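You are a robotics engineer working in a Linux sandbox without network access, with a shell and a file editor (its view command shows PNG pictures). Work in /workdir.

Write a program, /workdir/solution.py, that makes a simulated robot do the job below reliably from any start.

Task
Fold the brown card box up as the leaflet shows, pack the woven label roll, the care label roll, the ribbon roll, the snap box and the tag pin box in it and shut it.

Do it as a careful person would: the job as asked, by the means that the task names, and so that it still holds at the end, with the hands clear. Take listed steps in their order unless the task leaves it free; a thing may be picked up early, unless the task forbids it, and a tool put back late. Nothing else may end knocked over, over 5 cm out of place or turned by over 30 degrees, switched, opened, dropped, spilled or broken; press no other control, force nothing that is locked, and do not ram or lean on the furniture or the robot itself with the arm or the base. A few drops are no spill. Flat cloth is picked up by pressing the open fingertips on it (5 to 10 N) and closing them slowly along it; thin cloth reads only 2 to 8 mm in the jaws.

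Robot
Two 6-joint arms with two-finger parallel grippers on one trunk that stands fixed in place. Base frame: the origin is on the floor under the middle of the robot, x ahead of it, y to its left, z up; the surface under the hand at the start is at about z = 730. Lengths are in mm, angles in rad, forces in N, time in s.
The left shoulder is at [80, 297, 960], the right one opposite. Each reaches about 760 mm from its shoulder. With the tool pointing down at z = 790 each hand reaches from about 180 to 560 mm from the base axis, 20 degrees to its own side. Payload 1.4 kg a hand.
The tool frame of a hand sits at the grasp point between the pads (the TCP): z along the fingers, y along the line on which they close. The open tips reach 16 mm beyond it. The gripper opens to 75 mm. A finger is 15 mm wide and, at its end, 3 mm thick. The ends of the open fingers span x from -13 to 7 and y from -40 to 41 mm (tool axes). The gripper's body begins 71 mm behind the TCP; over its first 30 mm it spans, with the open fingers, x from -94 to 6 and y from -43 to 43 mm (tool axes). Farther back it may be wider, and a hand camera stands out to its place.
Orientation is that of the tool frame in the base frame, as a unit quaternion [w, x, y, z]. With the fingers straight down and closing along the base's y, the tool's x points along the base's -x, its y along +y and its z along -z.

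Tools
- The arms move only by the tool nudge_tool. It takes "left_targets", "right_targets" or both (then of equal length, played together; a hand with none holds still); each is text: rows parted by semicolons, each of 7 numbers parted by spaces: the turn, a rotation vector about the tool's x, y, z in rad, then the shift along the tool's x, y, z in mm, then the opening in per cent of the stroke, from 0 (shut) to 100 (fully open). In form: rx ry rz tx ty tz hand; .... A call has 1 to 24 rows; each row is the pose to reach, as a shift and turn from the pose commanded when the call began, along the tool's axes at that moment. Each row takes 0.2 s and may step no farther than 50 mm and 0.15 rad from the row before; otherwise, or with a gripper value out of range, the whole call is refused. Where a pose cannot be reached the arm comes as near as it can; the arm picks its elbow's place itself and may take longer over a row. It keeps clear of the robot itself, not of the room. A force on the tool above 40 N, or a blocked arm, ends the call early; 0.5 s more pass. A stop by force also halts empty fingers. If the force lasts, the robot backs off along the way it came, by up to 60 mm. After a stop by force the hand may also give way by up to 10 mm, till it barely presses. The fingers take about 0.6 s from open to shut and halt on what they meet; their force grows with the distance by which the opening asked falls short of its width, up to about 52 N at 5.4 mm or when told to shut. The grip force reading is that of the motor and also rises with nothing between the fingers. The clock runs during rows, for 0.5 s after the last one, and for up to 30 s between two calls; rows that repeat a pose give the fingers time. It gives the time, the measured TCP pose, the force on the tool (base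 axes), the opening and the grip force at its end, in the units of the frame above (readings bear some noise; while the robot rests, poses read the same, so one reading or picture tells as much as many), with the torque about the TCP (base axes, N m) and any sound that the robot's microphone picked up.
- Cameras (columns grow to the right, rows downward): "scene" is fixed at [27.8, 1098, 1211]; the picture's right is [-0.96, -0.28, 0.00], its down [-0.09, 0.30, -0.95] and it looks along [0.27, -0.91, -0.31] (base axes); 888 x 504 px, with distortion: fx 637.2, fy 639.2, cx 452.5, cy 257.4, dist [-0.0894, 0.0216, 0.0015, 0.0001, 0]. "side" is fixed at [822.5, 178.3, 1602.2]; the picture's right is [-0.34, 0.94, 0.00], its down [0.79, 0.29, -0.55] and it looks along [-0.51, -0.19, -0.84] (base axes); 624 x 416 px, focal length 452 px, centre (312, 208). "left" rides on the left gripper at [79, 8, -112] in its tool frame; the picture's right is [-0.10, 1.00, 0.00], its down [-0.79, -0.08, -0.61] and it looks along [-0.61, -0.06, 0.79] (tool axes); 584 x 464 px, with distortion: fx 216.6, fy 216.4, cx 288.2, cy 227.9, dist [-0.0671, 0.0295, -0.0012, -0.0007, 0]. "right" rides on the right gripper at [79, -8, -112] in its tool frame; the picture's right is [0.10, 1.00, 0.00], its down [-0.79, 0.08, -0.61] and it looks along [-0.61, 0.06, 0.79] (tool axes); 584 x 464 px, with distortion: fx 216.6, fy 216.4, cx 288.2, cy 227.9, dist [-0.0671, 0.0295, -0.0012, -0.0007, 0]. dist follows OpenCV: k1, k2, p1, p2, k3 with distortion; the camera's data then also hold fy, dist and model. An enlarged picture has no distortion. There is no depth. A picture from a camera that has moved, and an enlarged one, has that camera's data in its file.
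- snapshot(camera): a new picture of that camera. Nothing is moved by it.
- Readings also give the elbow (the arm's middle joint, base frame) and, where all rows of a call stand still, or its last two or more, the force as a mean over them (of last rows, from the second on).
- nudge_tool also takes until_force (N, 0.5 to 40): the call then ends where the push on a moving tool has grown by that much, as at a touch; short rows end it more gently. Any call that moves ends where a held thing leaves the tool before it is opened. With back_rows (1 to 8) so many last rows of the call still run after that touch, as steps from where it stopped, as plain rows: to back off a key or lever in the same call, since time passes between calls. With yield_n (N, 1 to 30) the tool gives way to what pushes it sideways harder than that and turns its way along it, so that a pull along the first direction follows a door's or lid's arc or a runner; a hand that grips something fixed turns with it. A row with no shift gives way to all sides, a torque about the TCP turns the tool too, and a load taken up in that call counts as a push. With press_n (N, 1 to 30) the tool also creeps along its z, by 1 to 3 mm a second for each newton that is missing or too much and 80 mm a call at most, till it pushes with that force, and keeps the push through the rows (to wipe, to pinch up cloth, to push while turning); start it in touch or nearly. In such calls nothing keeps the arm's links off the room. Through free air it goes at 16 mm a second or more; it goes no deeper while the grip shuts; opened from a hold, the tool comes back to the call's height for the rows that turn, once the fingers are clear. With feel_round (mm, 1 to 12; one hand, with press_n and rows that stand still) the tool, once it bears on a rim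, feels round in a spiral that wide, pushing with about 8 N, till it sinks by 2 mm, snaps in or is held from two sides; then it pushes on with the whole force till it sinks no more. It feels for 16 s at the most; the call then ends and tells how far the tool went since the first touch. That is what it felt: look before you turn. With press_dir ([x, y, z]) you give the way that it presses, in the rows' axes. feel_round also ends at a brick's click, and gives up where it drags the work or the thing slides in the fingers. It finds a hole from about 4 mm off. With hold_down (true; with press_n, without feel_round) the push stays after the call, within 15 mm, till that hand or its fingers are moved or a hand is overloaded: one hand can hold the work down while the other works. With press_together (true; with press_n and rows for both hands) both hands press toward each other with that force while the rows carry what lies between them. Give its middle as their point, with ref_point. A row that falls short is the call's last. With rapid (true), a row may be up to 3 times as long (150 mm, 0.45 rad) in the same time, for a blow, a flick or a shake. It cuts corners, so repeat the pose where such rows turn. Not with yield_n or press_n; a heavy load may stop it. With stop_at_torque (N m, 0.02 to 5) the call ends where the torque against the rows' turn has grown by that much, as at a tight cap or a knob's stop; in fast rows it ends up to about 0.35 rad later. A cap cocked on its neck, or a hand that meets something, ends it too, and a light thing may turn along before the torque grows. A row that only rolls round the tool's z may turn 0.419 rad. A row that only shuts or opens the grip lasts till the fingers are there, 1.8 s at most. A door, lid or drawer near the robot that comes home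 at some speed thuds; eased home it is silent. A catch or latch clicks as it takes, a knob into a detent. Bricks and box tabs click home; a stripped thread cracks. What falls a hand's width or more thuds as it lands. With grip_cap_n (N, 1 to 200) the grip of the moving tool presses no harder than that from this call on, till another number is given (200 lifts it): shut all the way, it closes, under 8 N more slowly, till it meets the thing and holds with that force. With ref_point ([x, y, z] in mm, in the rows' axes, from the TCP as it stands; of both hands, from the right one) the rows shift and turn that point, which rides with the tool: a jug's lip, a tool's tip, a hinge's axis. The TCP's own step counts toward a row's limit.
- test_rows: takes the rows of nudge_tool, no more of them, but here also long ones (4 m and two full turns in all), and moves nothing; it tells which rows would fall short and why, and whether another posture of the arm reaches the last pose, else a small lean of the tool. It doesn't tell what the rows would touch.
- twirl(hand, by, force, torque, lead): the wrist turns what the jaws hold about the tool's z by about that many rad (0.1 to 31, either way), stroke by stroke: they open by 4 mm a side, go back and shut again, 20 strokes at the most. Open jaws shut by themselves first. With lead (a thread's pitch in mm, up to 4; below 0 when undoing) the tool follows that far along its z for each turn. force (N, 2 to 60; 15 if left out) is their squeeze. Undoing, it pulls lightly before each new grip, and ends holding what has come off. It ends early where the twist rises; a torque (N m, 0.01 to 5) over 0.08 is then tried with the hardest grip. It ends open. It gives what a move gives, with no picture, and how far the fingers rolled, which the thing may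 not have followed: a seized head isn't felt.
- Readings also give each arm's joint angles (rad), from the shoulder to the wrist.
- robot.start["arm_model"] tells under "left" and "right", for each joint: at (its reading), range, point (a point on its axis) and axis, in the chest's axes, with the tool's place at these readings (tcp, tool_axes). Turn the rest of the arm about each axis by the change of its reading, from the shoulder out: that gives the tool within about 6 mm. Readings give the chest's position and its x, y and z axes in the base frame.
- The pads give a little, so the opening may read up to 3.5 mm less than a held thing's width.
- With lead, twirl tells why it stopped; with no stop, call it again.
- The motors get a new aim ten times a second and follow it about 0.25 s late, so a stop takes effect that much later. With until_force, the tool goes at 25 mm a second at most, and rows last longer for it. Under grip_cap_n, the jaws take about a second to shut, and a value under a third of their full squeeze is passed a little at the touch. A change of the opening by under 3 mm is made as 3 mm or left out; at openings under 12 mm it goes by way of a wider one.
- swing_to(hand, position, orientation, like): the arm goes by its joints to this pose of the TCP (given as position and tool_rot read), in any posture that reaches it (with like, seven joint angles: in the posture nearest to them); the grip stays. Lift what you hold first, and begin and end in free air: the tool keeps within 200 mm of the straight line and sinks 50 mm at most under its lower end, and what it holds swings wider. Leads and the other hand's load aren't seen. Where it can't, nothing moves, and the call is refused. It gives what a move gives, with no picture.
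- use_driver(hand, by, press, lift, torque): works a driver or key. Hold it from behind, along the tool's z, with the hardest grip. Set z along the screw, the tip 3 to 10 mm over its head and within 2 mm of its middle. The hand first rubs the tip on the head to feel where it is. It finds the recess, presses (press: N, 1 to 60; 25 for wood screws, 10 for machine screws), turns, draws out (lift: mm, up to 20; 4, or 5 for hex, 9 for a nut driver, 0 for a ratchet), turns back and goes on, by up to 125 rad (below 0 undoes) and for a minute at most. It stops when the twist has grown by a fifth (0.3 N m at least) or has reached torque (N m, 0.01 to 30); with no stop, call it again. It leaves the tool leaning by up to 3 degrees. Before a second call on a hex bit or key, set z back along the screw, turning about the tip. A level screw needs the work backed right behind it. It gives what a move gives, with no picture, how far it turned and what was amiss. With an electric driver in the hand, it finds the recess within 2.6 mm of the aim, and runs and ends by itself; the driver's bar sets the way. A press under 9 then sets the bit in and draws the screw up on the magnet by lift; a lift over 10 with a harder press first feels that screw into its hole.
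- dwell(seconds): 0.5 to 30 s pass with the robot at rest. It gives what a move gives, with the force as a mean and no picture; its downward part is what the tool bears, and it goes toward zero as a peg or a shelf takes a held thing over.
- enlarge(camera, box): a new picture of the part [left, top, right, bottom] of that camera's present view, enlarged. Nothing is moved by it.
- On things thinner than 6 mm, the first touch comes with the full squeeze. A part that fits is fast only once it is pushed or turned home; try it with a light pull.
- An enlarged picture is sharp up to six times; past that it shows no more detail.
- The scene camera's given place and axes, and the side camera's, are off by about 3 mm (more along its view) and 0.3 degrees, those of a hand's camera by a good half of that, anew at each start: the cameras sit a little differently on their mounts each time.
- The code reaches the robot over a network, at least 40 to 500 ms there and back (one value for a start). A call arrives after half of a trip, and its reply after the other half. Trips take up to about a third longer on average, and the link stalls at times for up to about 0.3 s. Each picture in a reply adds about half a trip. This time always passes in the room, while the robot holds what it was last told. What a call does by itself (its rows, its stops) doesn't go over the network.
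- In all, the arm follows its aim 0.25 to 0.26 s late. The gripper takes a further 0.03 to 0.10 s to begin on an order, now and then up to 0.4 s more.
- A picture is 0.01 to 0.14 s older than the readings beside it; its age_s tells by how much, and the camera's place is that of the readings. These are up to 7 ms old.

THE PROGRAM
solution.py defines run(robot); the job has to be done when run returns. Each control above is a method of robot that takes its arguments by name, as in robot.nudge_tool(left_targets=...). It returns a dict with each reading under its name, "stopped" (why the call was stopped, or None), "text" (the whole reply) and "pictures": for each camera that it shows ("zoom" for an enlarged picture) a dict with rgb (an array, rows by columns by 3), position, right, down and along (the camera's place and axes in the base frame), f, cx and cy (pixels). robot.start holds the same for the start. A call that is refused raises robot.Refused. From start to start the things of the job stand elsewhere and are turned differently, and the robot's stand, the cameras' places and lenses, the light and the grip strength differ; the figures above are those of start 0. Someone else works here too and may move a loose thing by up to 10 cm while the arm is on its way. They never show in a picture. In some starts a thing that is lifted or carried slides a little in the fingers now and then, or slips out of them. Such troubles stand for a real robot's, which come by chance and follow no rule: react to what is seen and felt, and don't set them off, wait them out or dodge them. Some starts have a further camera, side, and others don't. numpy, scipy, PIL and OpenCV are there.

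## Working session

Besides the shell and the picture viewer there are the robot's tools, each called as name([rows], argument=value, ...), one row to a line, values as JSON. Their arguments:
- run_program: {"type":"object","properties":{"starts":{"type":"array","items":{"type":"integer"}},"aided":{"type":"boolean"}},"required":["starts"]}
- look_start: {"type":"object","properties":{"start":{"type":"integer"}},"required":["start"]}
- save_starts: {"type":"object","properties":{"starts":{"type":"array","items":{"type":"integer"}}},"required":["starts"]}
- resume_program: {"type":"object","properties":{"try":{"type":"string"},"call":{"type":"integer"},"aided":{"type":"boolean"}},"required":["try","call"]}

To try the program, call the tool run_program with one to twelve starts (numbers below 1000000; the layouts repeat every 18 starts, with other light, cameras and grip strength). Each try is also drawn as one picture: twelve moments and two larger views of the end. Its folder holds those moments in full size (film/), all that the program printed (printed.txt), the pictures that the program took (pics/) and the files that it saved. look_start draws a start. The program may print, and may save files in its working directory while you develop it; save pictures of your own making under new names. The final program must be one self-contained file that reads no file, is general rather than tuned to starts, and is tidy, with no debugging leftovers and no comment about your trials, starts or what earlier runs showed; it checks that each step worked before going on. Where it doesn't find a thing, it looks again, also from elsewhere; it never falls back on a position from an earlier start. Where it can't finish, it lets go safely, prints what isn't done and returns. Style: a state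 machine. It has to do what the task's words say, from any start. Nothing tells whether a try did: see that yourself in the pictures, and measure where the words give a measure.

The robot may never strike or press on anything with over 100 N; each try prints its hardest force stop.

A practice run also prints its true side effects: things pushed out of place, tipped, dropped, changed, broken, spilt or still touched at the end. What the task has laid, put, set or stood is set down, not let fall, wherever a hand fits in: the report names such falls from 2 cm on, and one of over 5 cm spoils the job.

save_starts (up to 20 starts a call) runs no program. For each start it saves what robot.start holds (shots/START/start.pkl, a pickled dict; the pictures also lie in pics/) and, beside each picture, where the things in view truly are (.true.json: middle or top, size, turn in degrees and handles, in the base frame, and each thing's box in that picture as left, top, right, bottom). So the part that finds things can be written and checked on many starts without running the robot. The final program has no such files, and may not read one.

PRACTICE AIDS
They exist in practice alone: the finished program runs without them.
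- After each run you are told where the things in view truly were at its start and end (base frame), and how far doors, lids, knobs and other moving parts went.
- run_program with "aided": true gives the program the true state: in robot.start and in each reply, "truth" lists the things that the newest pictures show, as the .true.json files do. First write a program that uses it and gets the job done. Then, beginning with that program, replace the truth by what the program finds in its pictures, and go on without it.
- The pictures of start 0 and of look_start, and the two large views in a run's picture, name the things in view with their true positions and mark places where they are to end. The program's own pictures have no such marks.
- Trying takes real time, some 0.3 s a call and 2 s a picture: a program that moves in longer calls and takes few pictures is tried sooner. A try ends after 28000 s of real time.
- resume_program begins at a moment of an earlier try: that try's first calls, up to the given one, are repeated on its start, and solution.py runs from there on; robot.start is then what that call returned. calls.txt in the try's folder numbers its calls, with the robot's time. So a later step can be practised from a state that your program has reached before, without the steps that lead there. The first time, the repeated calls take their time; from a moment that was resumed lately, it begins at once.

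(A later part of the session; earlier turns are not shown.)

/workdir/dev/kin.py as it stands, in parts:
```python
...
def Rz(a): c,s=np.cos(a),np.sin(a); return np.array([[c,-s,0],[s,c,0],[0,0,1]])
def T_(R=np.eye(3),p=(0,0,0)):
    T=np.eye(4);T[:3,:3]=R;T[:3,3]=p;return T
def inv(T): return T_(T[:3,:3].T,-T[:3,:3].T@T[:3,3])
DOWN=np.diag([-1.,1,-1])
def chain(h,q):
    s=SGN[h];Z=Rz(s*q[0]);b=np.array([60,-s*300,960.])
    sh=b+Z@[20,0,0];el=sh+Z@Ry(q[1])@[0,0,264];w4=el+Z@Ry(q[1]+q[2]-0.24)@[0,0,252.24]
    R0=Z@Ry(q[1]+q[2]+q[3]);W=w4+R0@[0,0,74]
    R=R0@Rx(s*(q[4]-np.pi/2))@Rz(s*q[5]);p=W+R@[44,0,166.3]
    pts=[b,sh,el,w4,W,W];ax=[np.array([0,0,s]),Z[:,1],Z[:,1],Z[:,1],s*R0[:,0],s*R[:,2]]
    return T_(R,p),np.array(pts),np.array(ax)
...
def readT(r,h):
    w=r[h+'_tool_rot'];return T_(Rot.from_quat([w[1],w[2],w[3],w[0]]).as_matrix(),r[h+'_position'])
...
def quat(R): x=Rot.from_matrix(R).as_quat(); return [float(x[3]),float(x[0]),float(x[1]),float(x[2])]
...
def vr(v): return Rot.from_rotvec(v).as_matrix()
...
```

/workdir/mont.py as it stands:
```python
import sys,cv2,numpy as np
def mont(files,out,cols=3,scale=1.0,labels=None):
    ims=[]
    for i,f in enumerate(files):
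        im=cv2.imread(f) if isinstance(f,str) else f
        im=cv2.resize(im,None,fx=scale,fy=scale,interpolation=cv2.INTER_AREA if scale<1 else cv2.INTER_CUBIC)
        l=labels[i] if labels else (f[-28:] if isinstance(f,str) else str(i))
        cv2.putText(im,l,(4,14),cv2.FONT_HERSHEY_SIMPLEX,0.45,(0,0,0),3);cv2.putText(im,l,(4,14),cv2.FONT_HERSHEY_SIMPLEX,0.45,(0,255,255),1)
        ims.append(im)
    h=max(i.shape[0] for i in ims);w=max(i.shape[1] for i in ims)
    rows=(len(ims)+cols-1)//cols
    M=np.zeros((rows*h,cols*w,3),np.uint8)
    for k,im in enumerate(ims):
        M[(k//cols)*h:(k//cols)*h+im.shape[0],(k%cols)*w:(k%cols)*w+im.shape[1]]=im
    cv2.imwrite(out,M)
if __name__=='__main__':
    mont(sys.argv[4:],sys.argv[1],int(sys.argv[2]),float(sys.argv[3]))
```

```bash
cd /workdir; cat > dev/vis.py <<'E'
import cv2,numpy as np
from kin import *
TH=3.0
def mir(P): return [(-x,y) for x,y in P]
_side=[(96.5,-63.5),(141.7,-63.5),(141.7,63.5),(96.5,63.5)]
_fe=[(99.5,-63.3),(99.5,-122),(129.5,-122),(139.7,-102),(139.7,-63.3)]
_be=[(139.7,63.3),(139.7,95),(129.5,115.5),(99.5,115.5),(99.5,63.3)]
_wing=[(92.5,117.7),(99,118.5),(107,124),(115,133),(122,144),(129,158),(129,213.5),(92.5,227.7)]
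# name: parent, hinge point, hinge axis, outline
PANELS={
 'floor':(None,None,None,[(-96.5,-66.5),(96.5,-66.5),(96.5,66.5),(-96.5,66.5)]),
 'sideR':('floor',(96.5,0),(0,-1),_side),'sideL':('floor',(-96.5,0),(0,1),mir(_side)[::-1]),
 'earFR':('sideR',(0,-63.3),(-1,0),_fe),'earFL':('sideL',(0,-63.3),(-1,0),mir(_fe)[::-1]),
 'earBR':('sideR',(0,63.3),(1,0),_be),'earBL':('sideL',(0,63.3),(1,0),mir(_be)[::-1]),
 'front':('floor',(0,-66.5),(-1,0),[(-98,-111.5),(98,-111.5),(98,-72),(96.5,-66.5),(-96.5,-66.5),(-98,-72)]),
 'top':('front',(0,-111.5),(-1,0),[(-93.5,-118.2),(93.5,-118.2),(93.5,-111.5),(-93.5,-111.5)]),
 'inner':('top',(0,-118.2),(-1,0),[(-93.5,-118.2),(-91,-162),(-71,-162),(-69,-165),(-37.5,-165),(-35,-162),(35,-162),(37.5,-165),(69,-165),(71,-162),(91,-162),(93.5,-118.2)]),
 'back':('floor',(0,66.5),(1,0),[(-96.5,66.5),(96.5,66.5),(96.5,111.6),(-96.5,111.6)]),
 'lid':('back',(0,111.6),(1,0),[(-92.5,111.6),(92.5,111.6),(92.5,234.6),(-92.5,234.6)]),
 'wingR':('lid',(92.5,0),(0,-1),_wing),'wingL':('lid',(-92.5,0),(0,1),mir(_wing)[::-1]),
 'flap':('lid',(0,234.6),(1,0),[(-87,234.6),(87,234.6),(75.5,271.3),(-75.5,271.3)]),
}
NAMES=list(PANELS)
TRUE={'right side':'sideR','left side':'sideL','right front ear':'earFR','left front ear':'earFL','right back ear':'earBR','left back ear':'earBL','front wall':'front','wall top':'top','inner wall':'inner','back wall':'back','lid':'lid','right lid wing':'wingR','left lid wing':'wingL','lid flap':'flap'}
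def frames(ang):
    F={}
    for n,(par,p,a,_) in PANELS.items():
        if par is None: F[n]=np.eye(4);continue
        R=vr(np.r_[a,0]*np.radians(ang.get(n,0.)));c=np.r_[p,0.]
        F[n]=F[par]@T_(R,c-R@c)
    return F
def app(T,P): return np.asarray(P)@T[:3,:3].T+T[:3,3]
def camT(p): 
    R=np.stack([p['right'],p['down'],p['along']],1);u,_,v=np.linalg.svd(R);return T_(u@v,p['position'])
def proj(p,X):
    z=np.maximum(X[...,2],1e-3);x=X[...,0]/z;y=X[...,1]/z
    if 'dist' in p:
        k1,k2,p1,p2,k3=p['dist'];r2=np.minimum(x*x+y*y,9);g=1+r2*(k1+r2*(k2+r2*k3))
        x,y=x*g+2*p1*x*y+p2*(r2+2*x*x),y*g+p1*(r2+2*y*y)+2*p2*x*y
    return np.stack([x*p['f']+p['cx'],y*p.get('fy',p['f'])+p['cy']],-1)
def rays(p,uv):
    uv=np.asarray(uv,float).reshape(-1,1,2);K=np.array([[p['f'],0,p['cx']],[0,p.get('fy',p['f']),p['cy']],[0,0,1]])
    x=cv2.undistortPointsIter(uv,K,np.array(p.get('dist',[0]*5),float),None,None,(3,30,1e-6)).reshape(-1,2)
    return np.c_[x,np.ones(len(x))]
def boxT(truth):
    b=[t for t in truth if t['name']=='brown card box'][0]
    return T_(Rz(np.radians(b['yaw'])),np.array(b['centre'])+[0,0,.5])
def draw(p,Tcb,ang,im=None,col=(0,255,0),s=1,z=1.5):
    im=cv2.resize(p['rgb'][...,::-1].copy(),None,fx=s,fy=s,interpolation=cv2.INTER_CUBIC) if im is None else im
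    F=frames(ang)
    for n,(_,_,_,P) in PANELS.items():
        P=np.array(P,float);Q=np.concatenate([np.linspace(a,b,8) for a,b in zip(P,np.roll(P,-1,0))])
        X=app(Tcb@F[n],np.c_[Q,np.full(len(Q),z)]);u=(proj(p,X)+.5)*s-.5
        ok=(X[:,2]>10)&(np.abs(u).max(1)<5000)&(np.hypot(X[:,0],X[:,1])<2.2*X[:,2])
        for i in range(len(u)-1):
            if ok[i] and ok[i+1]: cv2.line(im,tuple((u[i]*16).astype(int).tolist()),tuple((u[i+1]*16).astype(int).tolist()),col,1,cv2.LINE_AA,4)
    return im
def loadpic(f):
    import json
    p=json.load(open(f[:-4]+'.json'));p['rgb']=cv2.imread(f)[...,::-1].copy();return p
E
cat > /tmp/k.py <<'E'
import pickle,sys,glob;sys.path.insert(0,'dev');sys.path.insert(0,'.')
from vis import *
from mont import mont
L=pickle.load(open('runs/004_start2/log.pkl','rb'))
B=T_(Rz(np.radians(179)),[383,56,731.5])
ims=[]
for h,tag,T,r in L:
    if tag=='pic':
        p=r['pictures'][h];ims.append(draw(p,inv(camT(p))@B,{}))
mont([ims[i] for i in (0,1,2,25,26,27)],'v/a.png',3,1)
E
python3 /tmp/k.py
```

```text
(no output)
```

View /workdir/v/a.png

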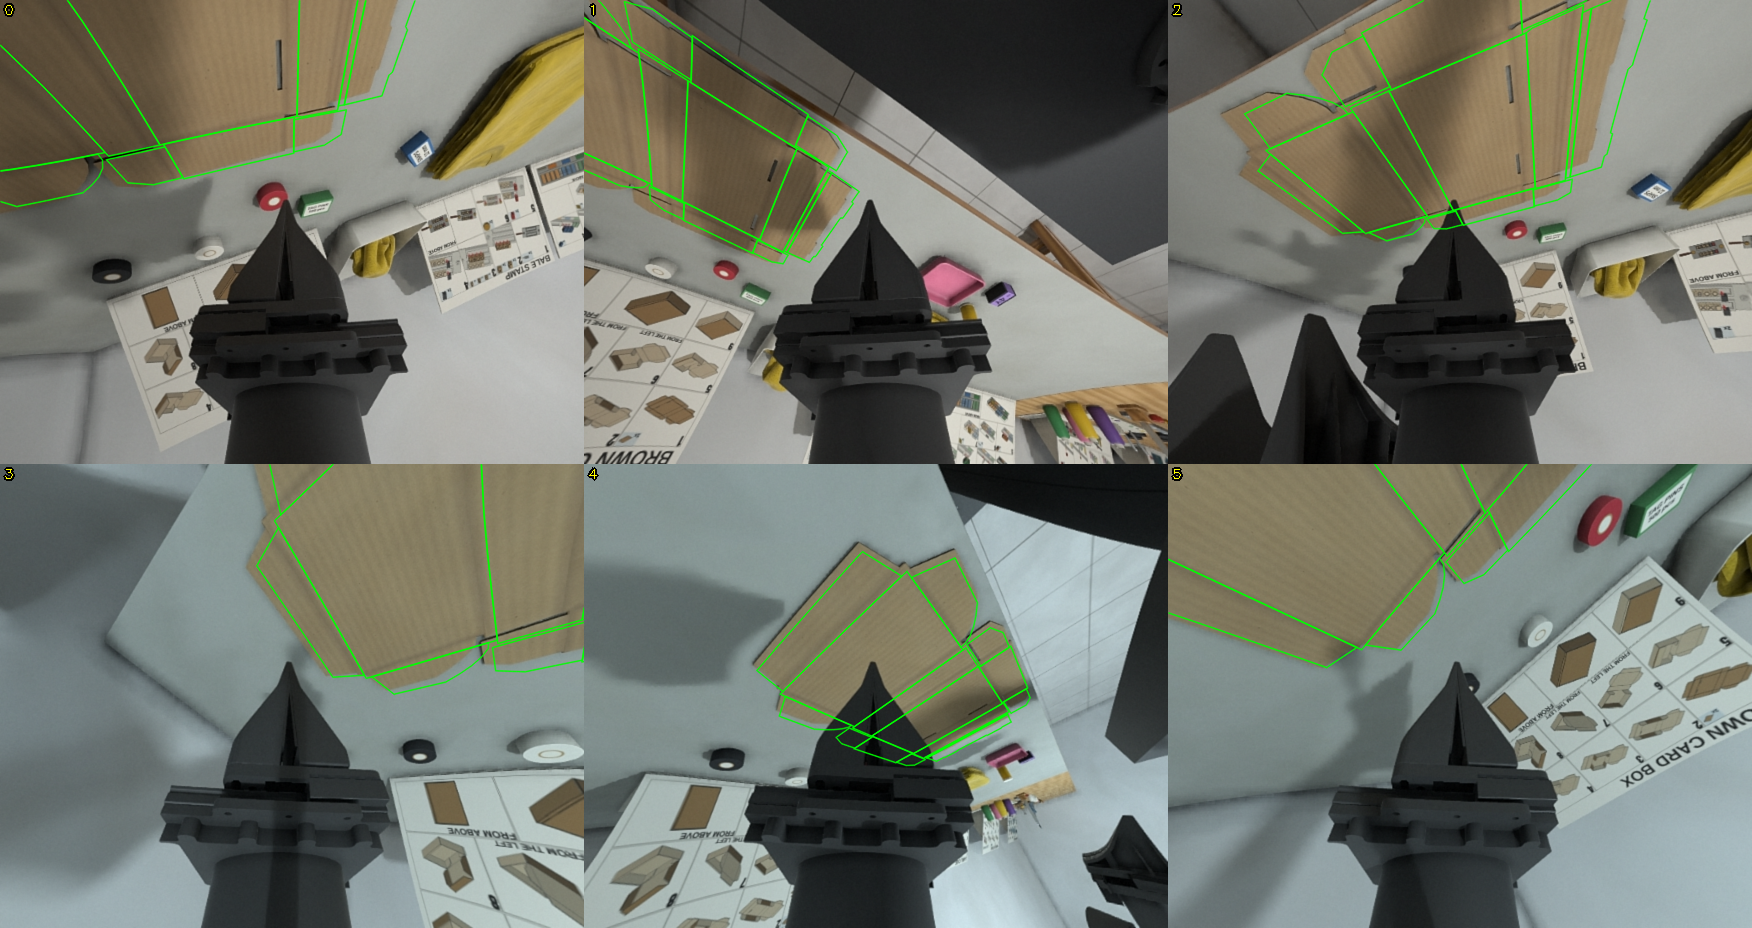

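```bash
cd /workdir; cat >> dev/vis.py <<'E'

def chroma(rgb,blur=0.7):
    f=cv2.GaussianBlur(rgb.astype(np.float32),(0,0),blur)+2
    a=np.log(f[...,0]/f[...,1]);b=np.log(f[...,1]/f[...,2]);v=f.mean(2)
    return a,b,v
def greypoint(a,b,v):
    m=(v>70)&(v<245)
    H,ea,eb=np.histogram2d(a[m][::3],b[m][::3],bins=50,range=[[-.25,.25],[-.25,.25]])
    H=cv2.GaussianBlur(H,(0,0),1.5);i,j=np.unravel_index(H.argmax(),H.shape)
    return ea[i]+.005,eb[j]+.005
E
cat > /tmp/k.py <<'E'
import pickle,sys,glob;sys.path.insert(0,'dev');sys.path.insert(0,'.')
from vis import *
import json
np.set_printoptions(precision=2,suppress=True,linewidth=200)
for s in range(18):
    d=pickle.load(open(f'shots/{s}/start.pkl','rb'))
    B=boxT(json.load(open(f'shots/{s}/pics/000_side.true.json'))['things']+json.load(open(f'shots/{s}/pics/000_scene.true.json'))['things'])
    o=''
    for c in ['scene','left','right']:
        p=d['pictures'][c];a,b,v=chroma(p['rgb']);g=greypoint(a,b,v)
        X,Y=np.meshgrid(np.arange(-70,70,10),np.arange(-130,230,10));P=app(inv(camT(p))@B,np.c_[X.ravel(),Y.ravel(),0*X.ravel()])
        u=proj(p,P).round().astype(int);H,W=a.shape;ok=(u[:,0]>0)&(u[:,0]<W)&(u[:,1]>0)&(u[:,1]<H)&(P[:,2]>0);u=u[ok]
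        if len(u)<20: o+=' '*50;continue
        f=lambda m:np.median(m[u[:,1],u[:,0]])
        o+='%5s g %5.2f %5.2f card %5.2f %5.2f v %3d dk %3d |'%(c,g[0],g[1],f(a)-g[0],f(b)-g[1],f(v),np.median(v[400:450,270:310]))
    print(s,o)
E
python3 /tmp/k.py
```

```text
0 scene g  0.11  0.10 card  0.17  0.28 v 128 dk 172 | left g  0.03  0.07 card  0.17  0.26 v 131 dk  59 |right g  0.07  0.10 card  0.16  0.26 v 119 dk  33 |
1 scene g  0.02 -0.01 card  0.16  0.27 v 116 dk 152 | left g  0.04  0.05 card  0.16  0.24 v 145 dk  58 |right g  0.10  0.09 card  0.17  0.26 v 122 dk  49 |
2 scene g  0.04  0.04 card  0.17  0.27 v  94 dk 107 | left g -0.01  0.04 card  0.17  0.25 v 101 dk  33 |right g -0.10 -0.01 card  0.17  0.25 v 109 dk  51 |
3 scene g  0.02 -0.01 card  0.17  0.27 v 114 dk  89 | left g  0.02  0.03 card  0.17  0.24 v 106 dk  32 |right g  0.01  0.04 card  0.17  0.25 v 111 dk  45 |
4 scene g  0.05  0.09 card  0.18  0.29 v  99 dk 135 | left g  0.08  0.09 card  0.17  0.26 v 120 dk  39 |right g  0.11  0.11 card  0.16  0.27 v 129 dk  44 |
5 scene g  0.07  0.07 card  0.16  0.27 v 127 dk 171 | left g  0.05  0.08 card  0.16  0.25 v 134 dk  61 |right g  0.02  0.07 card  0.17  0.24 v 131 dk  64 |
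6 scene g  0.01  0.04 card  0.16  0.27 v 143 dk 191 | left g  0.04  0.10 card  0.16  0.24 v 168 dk  51 |right g  0.03  0.08 card  0.16  0.24 v 138 dk  54 |
7 scene g  0.07  0.08 card  0.17  0.28 v 122 dk 167 | left g  0.07  0.11 card  0.16  0.26 v 132 dk  38 |right g  0.09  0.11 card  0.16  0.26 v 148 dk  62 |
8 scene g  0.01  0.03 card  0.17  0.27 v 119 dk 156 | left g  0.03  0.07 card  0.16  0.25 v 121 dk  52 |right g  0.04  0.07 card  0.16  0.26 v 131 dk  52 |
9 scene g -0.01 -0.01 card  0.17  0.26 v 120 dk 158 | left g  0.02  0.01 card  0.17  0.25 v 124 dk  58 |right g  0.01  0.02 card  0.17  0.25 v 110 dk  53 |
10 scene g  0.05  0.04 card  0.18  0.27 v 113 dk 127 | left g  0.04  0.07 card  0.17  0.25 v 129 dk  44 |right g  0.05  0.04 card  0.16  0.26 v 134 dk  55 |
11 scene g  0.05  0.08 card  0.16  0.28 v 135 dk 159 | left g  0.09  0.12 card  0.16  0.26 v 132 dk  37 |right g  0.05  0.10 card  0.15  0.25 v 155 dk  71 |
12 scene g  0.02  0.03 card  0.17  0.28 v  97 dk 133 | left g  0.05  0.08 card  0.16  0.25 v 106 dk  40 |right g  0.02  0.04 card  0.16  0.25 v 125 dk  64 |
13 scene g -0.02 -0.01 card  0.15  0.27 v 138 dk 181 | left g  0.03  0.04 card  0.16  0.24 v 130 dk  38 |right g  0.03  0.05 card  0.15  0.24 v 154 dk  76 |
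14 scene g  0.05  0.10 card  0.17  0.28 v 119 dk 136 | left g  0.05  0.09 card  0.16  0.27 v 129 dk  48 |right g  0.05  0.11 card  0.16  0.27 v 105 dk  44 |
15 scene g  0.02  0.05 card  0.18  0.28 v  91 dk 149 | left g  0.02  0.05 card  0.17  0.25 v 108 dk  45 |right g  0.02  0.07 card  0.17  0.26 v  98 dk  51 |
16 scene g  0.04  0.03 card  0.15  0.26 v 141 dk 124 | left g  0.01  0.04 card  0.16  0.25 v 114 dk  32 |right g  0.05  0.05 card  0.15  0.24 v 152 dk  45 |
17 scene g  0.04  0.05 card  0.17  0.27 v 116 dk 146 | left g  0.04  0.02 card  0.17  0.25 v 125 dk  60 |right g -0.01  0.03 card  0.17  0.26 v 110 dk  31 |
```

```bash
cd /workdir; cat >> dev/vis.py <<'E'
def cardmap(rgb,blur=0.7):
    a,b,v=chroma(rgb,blur);g=greypoint(a,b,v);a=a-g[0];b=b-g[1]
    t=(a*.165+b*.255)/.0923;d=(a*.255-b*.165)/.304
    return np.clip(t,0,1)*np.exp(-(d/.11)**4)*np.clip((2.4-t)*2,0,1),t,v
E
cat > /tmp/k.py <<'E'
import pickle,sys,glob;sys.path.insert(0,'dev');sys.path.insert(0,'.')
from vis import *
from mont import mont
L=pickle.load(open('runs/004_start2/log.pkl','rb'))
P=[r['pictures'][h] for h,tag,T,r in L if tag=='pic']
ims=[]
for i,b in((2,(40,0,240,160)),(26,(260,60,460,220))):
    p=P[i];c,t,v=cardmap(p['rgb'])
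    ims+=[p['rgb'][b[1]:b[3],b[0]:b[2],::-1].copy(),cv2.cvtColor((c*255).astype('u1'),8)[b[1]:b[3],b[0]:b[2]]]
mont(ims,'v/a.png',2,3)
E
python3 /tmp/k.py
```

```text
(no output)
```

View /workdir/v/a.png

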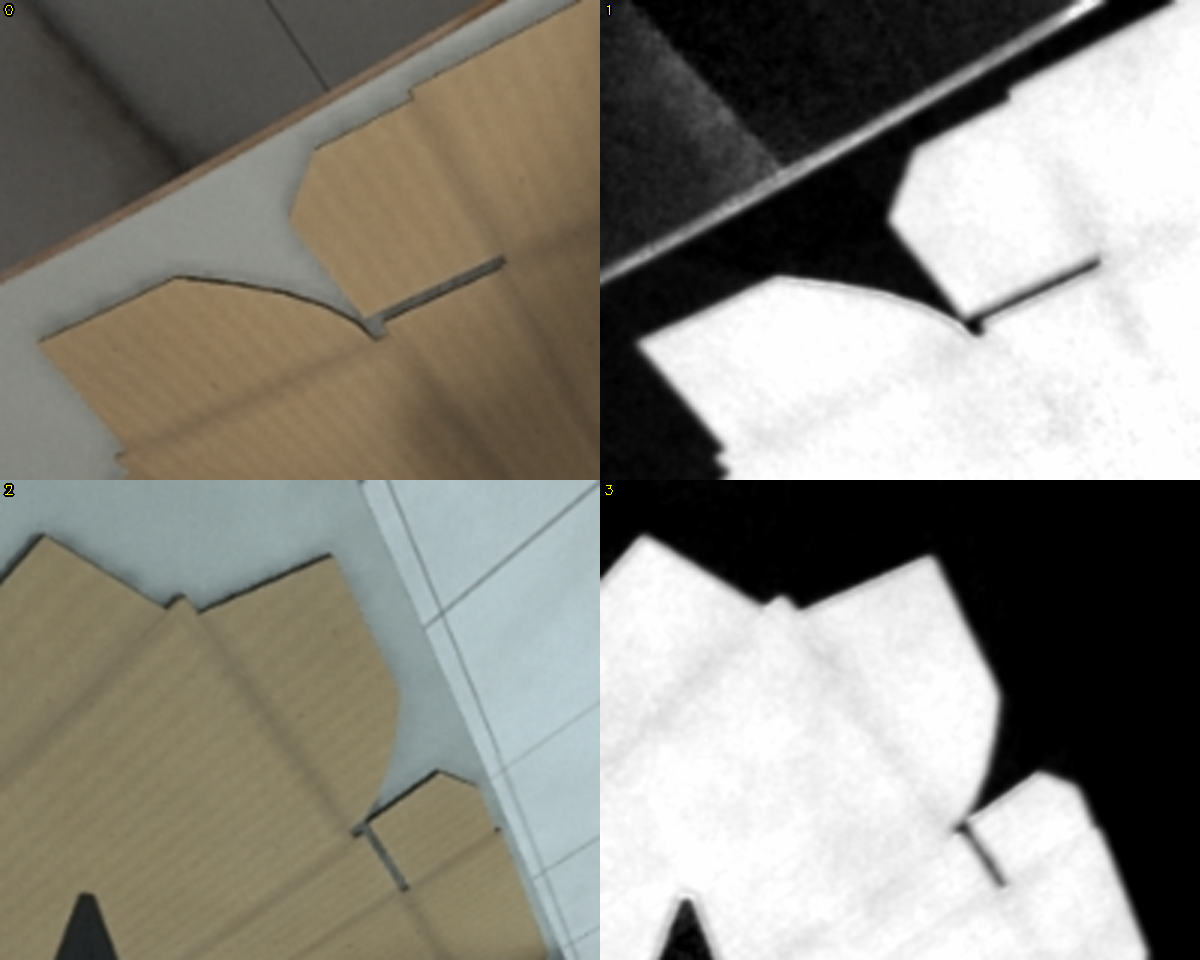

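```bash
cd /workdir; cat >> dev/vis.py <<'E'

def _samples(step=5.0):
    S=[]
    for k,n in enumerate(NAMES):
        P=np.array(PANELS[n][3],float)
        area=np.sum(P[:,0]*np.roll(P[:,1],-1)-P[:,1]*np.roll(P[:,0],-1))
        for a,b in zip(P,np.roll(P,-1,0)):
            L=np.linalg.norm(b-a);e=(b-a)/L;m=max(1,int(round(L/step)))
            if L<4: continue
            for t in (np.arange(m)+.5)/m: S.append([k,*(a+t*(b-a)),*e,*(np.sign(area)*np.array([e[1],-e[0]]))])
    return np.array(S)
SAMP=_samples()
def clipnear(X,z0=15):
    out=[]
    for a,b in zip(X,np.roll(X,-1,0)):
        if a[2]>=z0: out.append(a)
        if (a[2]>=z0)!=(b[2]>=z0): out.append(a+(b-a)*(z0-a[2])/(b[2]-a[2]))
    return np.array(out)
def polypix(p,X):
    X=clipnear(X)
    if len(X)<3: return None
    t=np.arange(10)[None,:,None]/10
    X=(X[:,None]*(1-t)+np.roll(X,-1,0)[:,None]*t).reshape(-1,3)
    return np.clip(proj(p,X),-4000,4000)
def rendermask(p,Tcb,F):
    M=np.zeros(p['rgb'].shape[:2],np.uint8)
    for n in NAMES:
        P=np.array(PANELS[n][3],float)
        for z in (-1.5,1.5):
            u=polypix(p,app(Tcb@F[n],np.c_[P,np.full(len(P),z)]))
            if u is not None: cv2.fillPoly(M,[(u*8).round().astype(np.int32)],1,shift=3)
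    return M
def samp(im,u,border=0):
    u=np.asarray(u,np.float32);sh=u.shape[:-1];u=u.reshape(len(u),-1,2)
    return cv2.remap(im,u[...,0].copy(),u[...,1].copy(),cv2.INTER_LINEAR,borderMode=cv2.BORDER_CONSTANT,borderValue=border).reshape(sh)
def place(F,k,P):
    M=np.array([F[n] for n in NAMES])[k]
    return np.einsum('nij,nj->ni',M[:,:3,:3],P)+M[:,:3,3]
def prep(p):
    if 'card' in p: return
    c,t,v=cardmap(p['rgb']);p['card']=c;p['v']=v
    vm=np.median(v[c>.8]) if (c>.8).sum()>200 else np.median(v)
    dark=((v<.62*vm)&(c<.5)).astype(np.uint8)
    dark=cv2.dilate(cv2.morphologyEx(dark,cv2.MORPH_OPEN,np.ones((5,5),np.uint8)),np.ones((7,7),np.uint8))
    p['free']=(1-dark).astype(np.float32)
def silhouette(p,Tcb,ang):
    F=frames(ang);k=SAMP[:,0].astype(int);n=len(k)
    mk=lambda xy,z:app(Tcb,place(F,k,np.c_[xy,np.full(n,z)]))
    X=mk(SAMP[:,1:3],0);u=proj(p,X)
    e=proj(p,mk(SAMP[:,1:3]+SAMP[:,3:5],0))-u;le=np.linalg.norm(e,axis=1)+1e-9;nr=np.c_[e[:,1],-e[:,0]]/le[:,None]
    nr*=np.where(((proj(p,mk(SAMP[:,1:3]+SAMP[:,5:7],0))-u)*nr).sum(1)<0,-1,1)[:,None]
    z=np.where(((proj(p,mk(SAMP[:,1:3],1.5))-u)*nr).sum(1)>0,1.5,-1.5)
    P=np.c_[SAMP[:,1:3],z];u=proj(p,app(Tcb,place(F,k,P)))
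    H,W=p['rgb'].shape[:2];M=rendermask(p,Tcb,F).astype(np.float32)
    ok=(X[:,2]>20)&(u[:,0]>3)&(u[:,0]<W-4)&(u[:,1]>3)&(u[:,1]<H-4)&(np.hypot(X[:,0],X[:,1])<2.3*X[:,2])
    ok&=samp(M,u[:,None]+nr[:,None]*np.array([2.5,4,6])[None,:,None]).max(1)<.3
    return k[ok],P[ok],u[ok],nr[ok],np.clip(le[ok]*5/4,.2,1)
def search(p,u,nr,L):
    w=4;s=np.arange(-L-w,L+w+.01,.5);U=u[:,None]+nr[:,None]*s[None,:,None]
    c=samp(p['card'],U);fr=samp(p['free'],U)
    m=2*w;ker=np.r_[np.linspace(.4,1,m),0,-np.linspace(1,.4,m)];ker/=ker[:m].sum()
    sc=cv2.filter2D(c,-1,ker[None].astype(np.float32))[:,m:-m];fr=cv2.erode(fr,np.ones((1,2*m+1),np.uint8))[:,m:-m];s=s[m:-m]
    sc=sc*(fr>.9);j=(sc*(1-.3*(s/L)**2)).argmax(1);i=np.arange(len(u));best=sc[i,j]
    jj=np.clip(j,1,len(s)-2);a,b,c_=sc[i,jj-1],sc[i,jj],sc[i,jj+1]
    d=s[jj]+.5*np.clip(.5*(a-c_)/np.minimum(a-2*b+c_,-1e-6),-1,1)
    return d,(best>.4)&(j==jj),fr[:,len(s)//2]>.9
def expT(x): return T_(vr(x[:3]),x[3:6])
def fitcam(p,Tcb0,ang,sig=(.06,8),Ls=(35,25,16,10,6,4,3),piv=(0,-15,145)):
    """camera correction only"""
    prep(p);x=np.zeros(6);Pv=T_(p=piv);W=np.r_[[1/sig[0]]*3,[1/sig[1]]*3]
    Tx=lambda x:Pv@inv(expT(x))@inv(Pv)@Tcb0
    F=frames(ang);q=0;cov=np.eye(6)
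    for L in Ls:
        k,P,u,nr,wt=silhouette(p,Tx(x),ang)
        if len(k)<10: return Tx(x),0,0,cov
        d,ok,vis=search(p,u,nr,L);tg=u+nr*d[:,None];X=place(F,k,P)[ok];n=nr[ok];tg=tg[ok]
        f=lambda x:((proj(p,app(Tx(x),X))-tg)*n).sum(1)
        for it in range(4):
            r=f(x);J=np.stack([(f(x+np.eye(6)[i]*h)-r)/h for i,h in enumerate([1e-4]*3+[1e-2]*3)],1)
            sc=max(.7,L/(3+it));w=wt[ok]/(1+(r/sc)**2)**2/(sc*sc*4)
            A=J.T@(J*w[:,None])+np.diag(W*W);x=x-np.linalg.solve(A,J.T@(w*r)+W*W*x)
        cov=np.linalg.inv(A);r=f(x)
    return Tx(x),(np.abs(r)<1.2).sum()/max(1,vis.sum()),(np.abs(r)<1.2).sum(),cov
E
cat > /tmp/k.py <<'E'
import pickle,sys,glob,time;sys.path.insert(0,'dev');sys.path.insert(0,'.')
from vis import *
from mont import mont
np.set_printoptions(precision=1,suppress=True,linewidth=200)
L=pickle.load(open('runs/004_start2/log.pkl','rb'))
B=T_(Rz(np.radians(178.7)),[383,56,731.5])
ims=[];out=[]
for h,tag,T,r in L:
    if tag=='dw': rd=r
    if tag=='pic':
        p=r['pictures'][h];t=time.time();Tcb,q,n,cov=fitcam(p,inv(camT(p))@B,{})
        Tr=readT(rd,h);Tt=B@inv(Tcb)@inv(camT(p))@Tr
        out.append((h,ik(h,Tr),Tr,Tt,q,n,cov,rd,T))
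        if h=='right' or len(out)<12: print(h,'%.2f %3d'%(q,n),'dp',Tt[:3,3]-Tr[:3,3],'rot',np.degrees(rv(Tr[:3,:3].T@Tt[:3,:3])),'dq',1000*(ik(h,Tt)-ik(h,Tr)),'sd',np.sqrt(np.diag(cov))[3:],'%.2f'%(time.time()-t))
        ims.append(draw(p,Tcb,{}))
pickle.dump(out,open('/tmp/out.pkl','wb'))
mont([ims[i] for i in (0,1,2,25,26,27)],'v/a.png',3,1)
E
python3 /tmp/k.py
```

```text
left 1.00  98 dp [-0.4  1.4  3.1] rot [-3.1 -1.1  0.7] dq [ 17.   20.1 -36.3  42.3  58.3  15.2] sd [2.9 1.4 1.4] 0.09
left 0.99 164 dp [-2.   3.   0.8] rot [-2.5 -2.   0.3] dq [35.3 -4.  -9.9 24.5 57.3 28.6] sd [0.9 0.9 1.5] 0.07
left 1.00 215 dp [1.1 4.8 1.1] rot [-3.2 -1.   0.4] dq [14.8  3.4 -7.2 21.1 59.9 11.5] sd [0.7 0.5 0.3] 0.08
left 1.03 192 dp [ 1.   3.9 -1. ] rot [-3.3  1.1  0.2] dq [ 17.5   2.  -12.1  11.3  58.3  11.8] sd [0.9 1.7 0.6] 0.07
left 1.00 181 dp [-2.9  1.  -1.9] rot [-3.3  0.5  0.1] dq [ 18.8   0.8 -10.1  20.8  54.4   9.9] sd [0.7 0.8 0.6] 0.08
left 1.01 197 dp [ 1.1  6.9 -0.1] rot [-2.7  1.7 -0.1] dq [10.5 -1.8 -6.4 15.4 56.1  9.5] sd [1.  1.9 1.1] 0.07
left 1.01 226 dp [-1.4  1.9 -1.1] rot [-3.3 -0.8  0.4] dq [ 20.9  -2.  -10.8  16.1  56.7  11.3] sd [1.1 0.7 0.8] 0.08
left 1.00 205 dp [-1.1  2.5 -1.8] rot [-2.3  2.3  0.1] dq [ 15.    7.2 -17.7  15.4  50.3   7.5] sd [0.4 1.  0.9] 0.08
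left 1.00 169 dp [-1.4  3.3  0.5] rot [-1.9 -2.5  0.1] dq [ 31.3  -2.3 -11.3  22.3  53.5  28.4] sd [1.  1.2 1.8] 0.07
left 1.00 112 dp [1.9 2.2 3.8] rot [-2.1 -2.2 -0.1] dq [ 20.5   3.2 -22.5  29.5  44.3  20.9] sd [0.9 2.1 2.9] 0.07
left 1.00 214 dp [-0.1  3.1 -4.3] rot [-2.1 -2.7 -0. ] dq [22.9 -2.2 -8.3 21.4 63.2 16.6] sd [0.8 0.8 0.8] 0.07
right 1.00 104 dp [ 1.7  4.  -1.4] rot [-2.2  0.3  1.2] dq [ -1.8 -20.8  30.  -44.3 -20.4   9.8] sd [1.2 2.  1.1] 0.07
right 1.00 195 dp [-1.   4.1  0.3] rot [-0.2 -2.2  0.1] dq [  2.6 -27.4  37.9 -47.2 -17.4  13.5] sd [0.4 0.5 0.4] 0.08
right 1.00  90 dp [0.3 0.6 4.3] rot [-1.3 -0.2  1. ] dq [ -1.7 -18.5  20.8 -23.8  -6.3  15.3] sd [2.4 1.4 2.4] 0.07
right 1.00 112 dp [-0.1  2.7 -0.8] rot [-1.2  0.4  1.5] dq [  0.3 -16.3  33.2 -38.3 -11.2  15.9] sd [1.2 0.5 1.1] 0.07
right 1.01 227 dp [ 0.5  2.4 -2. ] rot [ 0.5 -2.3  0.2] dq [ -3.7 -46.7  91.6 -80.7 -22.    9.1] sd [0.5 0.7 0.8] 0.08
right 0.99 129 dp [ 0.8  2.5 -2.2] rot [-1.2  0.9  2. ] dq [ -2.3 -24.3  47.9 -51.7 -14.1  16.6] sd [1.8 0.4 1.7] 0.08
right 0.00   0 dp [0. 0. 0.] rot [-0.  0.  0.] dq [ 0. -0.  0. -0.  0. -0.] sd [8. 8. 8.] 0.07
right 1.00  98 dp [ 1.6  3.7 -0.6] rot [-1.7 -0.1  1.1] dq [   0.1  -96.5  196.4 -127.5  -12.    11.3] sd [0.8 1.5 3.6] 0.07
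right 0.97 103 dp [-2.6  3.6  2.9] rot [-0.5 -1.4  1. ] dq [  3.4 -20.2  28.  -27.5 -13.4  14.8] sd [1.  0.8 1.3] 0.07
right 1.00  95 dp [ 0.6  0.6 -0.7] rot [-1.6  0.2  1.6] dq [ -3.9 -46.8  90.9 -73.5 -12.2  12.1] sd [1.2 1.3 2.6] 0.07
right 0.99 179 dp [-2.6  2.3  3.4] rot [-0.3 -1.9  0.3] dq [  4.8 -26.9  31.8 -39.1  -7.   16.8] sd [0.4 0.6 0.6] 0.09
right 0.98 105 dp [-2.1  3.8  4.4] rot [-1.1 -1.8  0.3] dq [  1.6 -25.7  35.  -41.7 -17.8  11.9] sd [0.8 2.7 2.2] 0.08
right 1.01 182 dp [-5.1  4.   2.2] rot [-1.5 -1.1  0.6] dq [ 14.4 -18.9  28.1 -38.4  -0.7  17.6] sd [0.6 0.7 0.4] 0.08
right 0.99 104 dp [-1.   1.4  2.7] rot [-1.3 -1.4  0.2] dq [ -1.3 -24.5  48.4 -55.3 -12.2  12.1] sd [1.8 0.4 0.7] 0.07
right 0.00   0 dp [0. 0. 0.] rot [-0. -0.  0.] dq [-0.  0. -0.  0.  0. -0.] sd [8. 8. 8.] 0.08
right 1.00 202 dp [-2.3  5.2 -3. ] rot [-0.6 -2.   1.1] dq [  6.7 -17.8  32.8 -49.5 -11.5  24. ] sd [0.4 0.6 0.4] 0.08
right 0.99  86 dp [-1.1  5.   0.2] rot [-1.  -1.4  1.1] dq [  4.5 -25.7  45.6 -46.3 -12.9  16.5] sd [0.9 1.3 2.9] 0.07
right 1.00  68 dp [-0.3  3.  -2.6] rot [-1.7  1.   2. ] dq [ -2.8 -22.4  28.6 -39.2 -20.8  14.7] sd [0.8 0.9 1.1] 0.07
right 1.02 190 dp [-0.3  2.  -0.1] rot [-1.9 -0.6  0.9] dq [  2.  -27.3  43.3 -50.2  -4.2  18.8] sd [0.7 0.5 0.4] 0.07
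right 1.00 114 dp [ 0.3  5.  -1.8] rot [-2.1  0.2  1.3] dq [  2.4 -24.   42.2 -51.8 -16.3  14.4] sd [2.2 1.4 1.3] 0.07
right 0.99  80 dp [-1.3  2.5  2.4] rot [-1.6 -0.4  0.9] dq [  1.8 -22.6  39.4 -43.1  -9.6  11.9] sd [0.7 0.8 1.7] 0.07
right 0.00   0 dp [ 0. -0.  0.] rot [-0.  0. -0.] dq [-0.  0.  0. -0. -0. -0.] sd [8. 8. 8.] 0.07
right 0.96 129 dp [-2.3  4.4 -0.3] rot [-0.6 -1.6  1.4] dq [  3.7 -26.2  38.5 -35.4 -18.4  17.9] sd [1.5 1.6 2.2] 0.07
right 1.00 126 dp [ 2.   2.1 -1.6] rot [-1.1  0.2  1.5] dq [ -2.7  -9.3  22.1 -31.1  -9.2  18.3] sd [1.  0.4 0.8] 0.07
right 0.99 176 dp [-0.9  3.9 -1.9] rot [-2.   0.   1.2] dq [  4.6 -41.6  79.7 -72.2  -6.9  17.7] sd [1.  0.6 0.5] 0.08
```

```bash
cd /workdir; cat > /tmp/k.py <<'E'
import pickle,sys,glob,time;sys.path.insert(0,'dev');sys.path.insert(0,'.')
from vis import *
from scipy.optimize import least_squares
np.set_printoptions(precision=1,suppress=True,linewidth=200)
O=[o for o in pickle.load(open('/tmp/out.pkl','rb')) if o[5]>60]
for hh in ['left','right']:
  D=[o for o in O if o[0]==hh]
  def feats(h,q):
      T,P,A=chain(h,q);g=np.array([0,0,-1.])
      c=(P[4]+T[:3,3])/2
      return np.array([np.cross(c-P[j],g)@A[j] for j in range(6)])/300
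  for mode in ['tool','q','q+tool','q+tool+base','q+tool+base+sag']:
    def res(x,raw=False):
        R=[]
        for h,q,Tr,Tt,_,_,cov,rd,T in D:
            dq=x[:6]*('q' in mode)+('sag' in mode)*x[18:24]*feats(h,q)
            M=Tr@inv(fk(h,q))@fk(h,q+dq)
            if 'tool' in mode: M=M@expT(x[6:12])
            if 'base' in mode:
                Pv=T_(p=[380,0,730]);M=Pv@expT(x[12:18])@inv(Pv)@M
            E=inv(M)@Tt;R.append(np.r_[np.degrees(rv(E[:3,:3]))*3,M[:3,:3]@E[:3,3]])
        if raw: return np.array(R)
        return np.r_[np.ravel(R),x/np.r_[[.1]*6,[.1]*3,[10]*3,[.03]*3,[10]*3,[.05]*6]]
    s=least_squares(res,np.zeros(24),loss='soft_l1');R=res(s.x,True)
    print(hh,mode,'rms',R.std(0),'q',s.x[:6]*1000,'tool',s.x[6:9]*1000,s.x[9:12],'base',s.x[12:15]*1000,s.x[15:18],'sag',s.x[18:]*1000)
E
python3 /tmp/k.py
```

```text
left tool rms [1.4 5.  0.7 2.  1.5 1.7] q [0. 0. 0. 0. 0. 0.] tool [-46.9 -17.6   3.5] [ 0.2  3.1 -0.6] base [0. 0. 0.] [0. 0. 0.] sag [0. 0. 0. 0. 0. 0.]
left q rms [0.9 0.8 0.6 1.3 1.5 1.1] q [ 17.1   3.  -10.3  19.5  54.1  10.6] tool [0. 0. 0.] [0. 0. 0.] base [0. 0. 0.] [0. 0. 0.] sag [0. 0. 0. 0. 0. 0.]
left q+tool rms [0.8 0.8 0.6 1.2 1.3 1. ] q [ 14.7   6.7 -12.3  16.9  49.4   4.3] tool [-6.1 -2.5 -4.1] [ 1.3 -0.1 -0.8] base [0. 0. 0.] [0. 0. 0.] sag [0. 0. 0. 0. 0. 0.]
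left q+tool+base rms [0.7 0.7 0.5 0.7 0.7 0.6] q [10.  13.   4.   8.3 47.2  2.7] tool [-3.4 -0.9 -6.1] [ 1.7  0.8 -3.2] base [  0.5 -15.1  -3.9] [ 5.5 -3.8  3.8] sag [0. 0. 0. 0. 0. 0.]
left q+tool+base+sag rms [0.4 0.5 0.4 0.5 0.6 0.5] q [10.6  5.2 -5.1 15.3 48.3  2.5] tool [-3.7 -0.2 -6.3] [ 2.   0.9 -0.9] base [ -2.1 -14.8  -3. ] [ 5.1 -3.9  5.2] sag [-0.   6.6  4.4 32.1 21.4 25.6]
right tool rms [2.  3.1 1.6 1.4 1.4 2. ] q [0. 0. 0. 0. 0. 0.] tool [-21.6  -9.8  18.5] [ 0.4  3.3 -0.5] base [0. 0. 0.] [0. 0. 0.] sag [0. 0. 0. 0. 0. 0.]
right q rms [0.8 0.9 0.6 1.3 1.7 1.3] q [  0.7 -17.7  31.6 -40.9 -13.8  14. ] tool [0. 0. 0.] [0. 0. 0.] base [0. 0. 0.] [0. 0. 0.] sag [0. 0. 0. 0. 0. 0.]
right q+tool rms [1.  0.8 0.7 1.3 1.5 1.1] q [ -1.  -13.   31.1 -41.6 -17.9   7.5] tool [ 0.5 -7.5  5.5] [-0.9  0.5 -1.8] base [0. 0. 0.] [0. 0. 0.] sag [0. 0. 0. 0. 0. 0.]
right q+tool+base rms [0.9 0.7 0.5 0.8 1.  0.7] q [ -2.4  16.5   6.9 -35.7 -19.    7.3] tool [-0.9 -2.2  2.5] [-1.7  1.1 -2. ] base [  4.3 -16.3  -2.3] [-1.9 -1.   5.4] sag [0. 0. 0. 0. 0. 0.]
right q+tool+base+sag rms [0.7 0.5 0.4 0.8 0.9 0.7] q [ -2.8 -12.7  17.4 -28.9 -18.8   7.3] tool [-1.  -1.7  2.2] [-1.5  1.2 -0.8] base [  3.1 -15.7  -2.1] [-1.3 -0.6  2.7] sag [-0.  12.5 -9.6 19.6 28.9 -3.1]
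```

```bash
cd /workdir
cat > solution.py <<'E'
import sys,pickle,time;sys.path.insert(0,'/workdir/dev')
from vis import *
def run(robot):
    log=[];h='left'
    sc=robot.start['pictures']['scene'];cp=np.array(sc['position'])
    pos=np.array([330,380,930.])
    d=pos-cp;yaw=np.arctan2(d[1],d[0])
    for a,g in [(yaw+np.pi/2,100),(yaw+np.pi/2,0),(yaw,0),(yaw,100)]:
        R=Rz(a)@DOWN
        r=robot.swing_to(hand=h,position=pos.tolist(),orientation=quat(R))
        r=robot.nudge_tool(left_targets='0 0 0 0 0 0 %d; 0 0 0 0 0 0 %d'%(g,g))
        r=robot.dwell(seconds=1)
        T=readT(r,h)
        for off,w in (([-20,0,-80],200),([0,0,-10],60)):
            u=proj(sc,app(inv(camT(sc)),app(T,[off])))[0]
            z=robot.enlarge(camera='scene',box=[int(u[0]-w*1.76),int(u[1]-w),int(u[0]+w*1.76),int(u[1]+w)] if w<100 else [int(max(0,u[0]-w*1.3)),int(max(0,u[1]-w)),int(min(887,u[0]+w*1.3)),int(min(503,u[1]+w))])
            log.append((T,z['pictures']['zoom']))
    pickle.dump(log,open('log.pkl','wb'))
E
```

```text
(no output)
```

run_program(starts=[7])

```text
start 7: the program ran to its end; ended at 16 s after 20 calls; force stops 0; side effects: none; picture: runs/005_start7/film.png
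truly, at the start (base frame, mm): brown card box middle [428.0, -28.0, 731.0], turned -174.0 degrees; woven label roll middle [641.0, 102.0, 739.0], turned -88.0 degrees; brown card box inside top [428.0, -30.0, 733.0], turned -174.0 degrees; care label roll middle [599.0, -294.0, 740.0], turned 52.0 degrees; ribbon roll middle [630.0, -89.0, 738.0], turned 119.0 degrees; snap box middle [524.0, 220.0, 740.0], turned 90.0 degrees; tag pin box middle [632.0, -18.0, 740.0], turned 92.0 degrees; brown card box right back ear middle [319.0, -129.0, 731.0], turned to 0.0 degrees (shut 90.0, open 0.0); brown card box right lid wing middle [338.0, -215.0, 731.0], turned to 0.0 degrees (shut 90.0, open 0.0); brown card box right front ear middle [300.0, 50.0, 731.0], turned to -0.0 degrees (shut 90.0, open 0.0); brown card box back wall middle [437.0, -117.0, 731.0], turned to -0.0 degrees (shut 90.0, open 0.0); brown card box inner wall middle [413.0, 111.0, 731.0], turned to 0.0 degrees (shut 90.0, open 0.0); brown card box lid middle [446.0, -201.0, 731.0], turned to -0.0 degrees (shut 90.0, open 0.0); brown card box wall top middle [415.0, 86.0, 731.0], turned to -0.0 degrees (shut 90.0, open 0.0); brown card box front wall middle [418.0, 60.0, 731.0], turned to -0.0 degrees (shut 90.0, open 0.0); brown card box right side middle [309.0, -41.0, 731.0], turned to 0.0 degrees (shut 90.0, open 0.0)
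truly, at the end (base frame, mm): brown card box middle [428.0, -28.0, 731.0], turned -174.0 degrees; woven label roll middle [641.0, 102.0, 739.0], turned -88.0 degrees; brown card box inside top [428.0, -30.0, 733.0], turned -174.0 degrees; care label roll middle [599.0, -294.0, 740.0], turned 52.0 degrees; ribbon roll middle [630.0, -89.0, 738.0], turned 119.0 degrees; snap box middle [524.0, 220.0, 740.0], turned 90.0 degrees; tag pin box middle [632.0, -18.0, 740.0], turned 92.0 degrees; small square tray middle [370.0, 360.0, 741.0], turned -90.0 degrees; spare label bundle middle [335.0, 472.0, 742.0], turned -84.0 degrees; thread reel middle [415.0, 470.0, 757.0], turned 90.0 degrees; brown card box right back ear middle [319.0, -129.0, 731.0], turned to 0.0 degrees (shut 90.0, open 0.0); brown card box right lid wing middle [338.0, -215.0, 731.0], turned to 0.0 degrees (shut 90.0, open 0.0); brown card box back wall middle [437.0, -117.0, 731.0], turned to -0.0 degrees (shut 90.0, open 0.0); brown card box lid middle [446.0, -201.0, 731.0], turned to -0.0 degrees (shut 90.0, open 0.0); brown card box right side middle [309.0, -41.0, 731.0], turned to 0.0 degrees (shut 90.0, open 0.0); brown card box lid flap middle [454.0, -280.0, 731.0], turned to 0.0 degrees (shut 90.0, open 0.0)
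truly, parts that move: brown card box right back ear turns from 90 (shut) to 0 (open) degrees: 0 at the start, 0 to 0 on the way, 0 at the end; brown card box right lid wing turns from 90 (shut) to 0 (open) degrees: 0 at the start, 0 to 0 on the way, 0 at the end; brown card box right front ear turns from 90 (shut) to 0 (open) degrees: -0 at the start, -0 to -0 on the way, -0 at the end; brown card box back wall turns from 90 (shut) to 0 (open) degrees: -0 at the start, -0 to -0 on the way, -0 at the end; brown card box inner wall turns from 90 (shut) to 0 (open) degrees: 0 at the start, 0 to 0 on the way, 0 at the end; brown card box lid turns from 90 (shut) to 0 (open) degrees: -0 at the start, -0 to -0 on the way, -0 at the end; brown card box wall top turns from 90 (shut) to 0 (open) degrees: -0 at the start, -0 to -0 on the way, -0 at the end; brown card box front wall turns from 90 (shut) to 0 (open) degrees: -0 at the start, -0 to -0 on the way, -0 at the end
```

```bash
cd /workdir; cat > /tmp/k.py <<'E'
import pickle,sys,glob,time;sys.path.insert(0,'dev');sys.path.insert(0,'.')
from vis import *
from mont import mont
L=pickle.load(open('runs/005_start7/log.pkl','rb'))
ims=[]
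def rect(T,p,ax,lo,hi,zlo,zhi,S,other):
    A,Z=np.meshgrid(np.arange(lo,hi,1/S),np.arange(zlo,zhi,1/S))
    P=np.zeros(A.shape+(3,));P[...,ax]=A;P[...,2]=Z;P[...,1-ax]=other
    u=proj(p,app(inv(camT(p))@T,P)).astype('f4')
    o=cv2.remap(cv2.convertScaleAbs(p['rgb'][...,::-1],alpha=1.6),u[...,0],u[...,1],cv2.INTER_CUBIC)
    st=50 if S<4 else 10
    for x in range(-200,200,st): cv2.line(o,(int((x-lo)*S),0),(int((x-lo)*S),o.shape[0]),(0,0,255) if x else (0,255,0))
    for z in range(-400,100,st): cv2.line(o,(0,int((z-zlo)*S)),(o.shape[1],int((z-zlo)*S)),(0,0,255) if z else (0,255,0))
    return o
ims=[rect(*L[2],0,-160,140,-260,40,2,0),rect(*L[3],0,-65,35,-70,30,6,0),rect(*L[4],1,-150,150,-260,40,2,0),rect(*L[5],1,-50,50,-70,30,6,0),rect(*L[6],1,-150,150,-260,40,2,0),rect(*L[7],1,-20,80,-70,30,6,0)]
mont(ims,'v/a.png',3,1)
E
python3 /tmp/k.py
```

```text
(no output)
```

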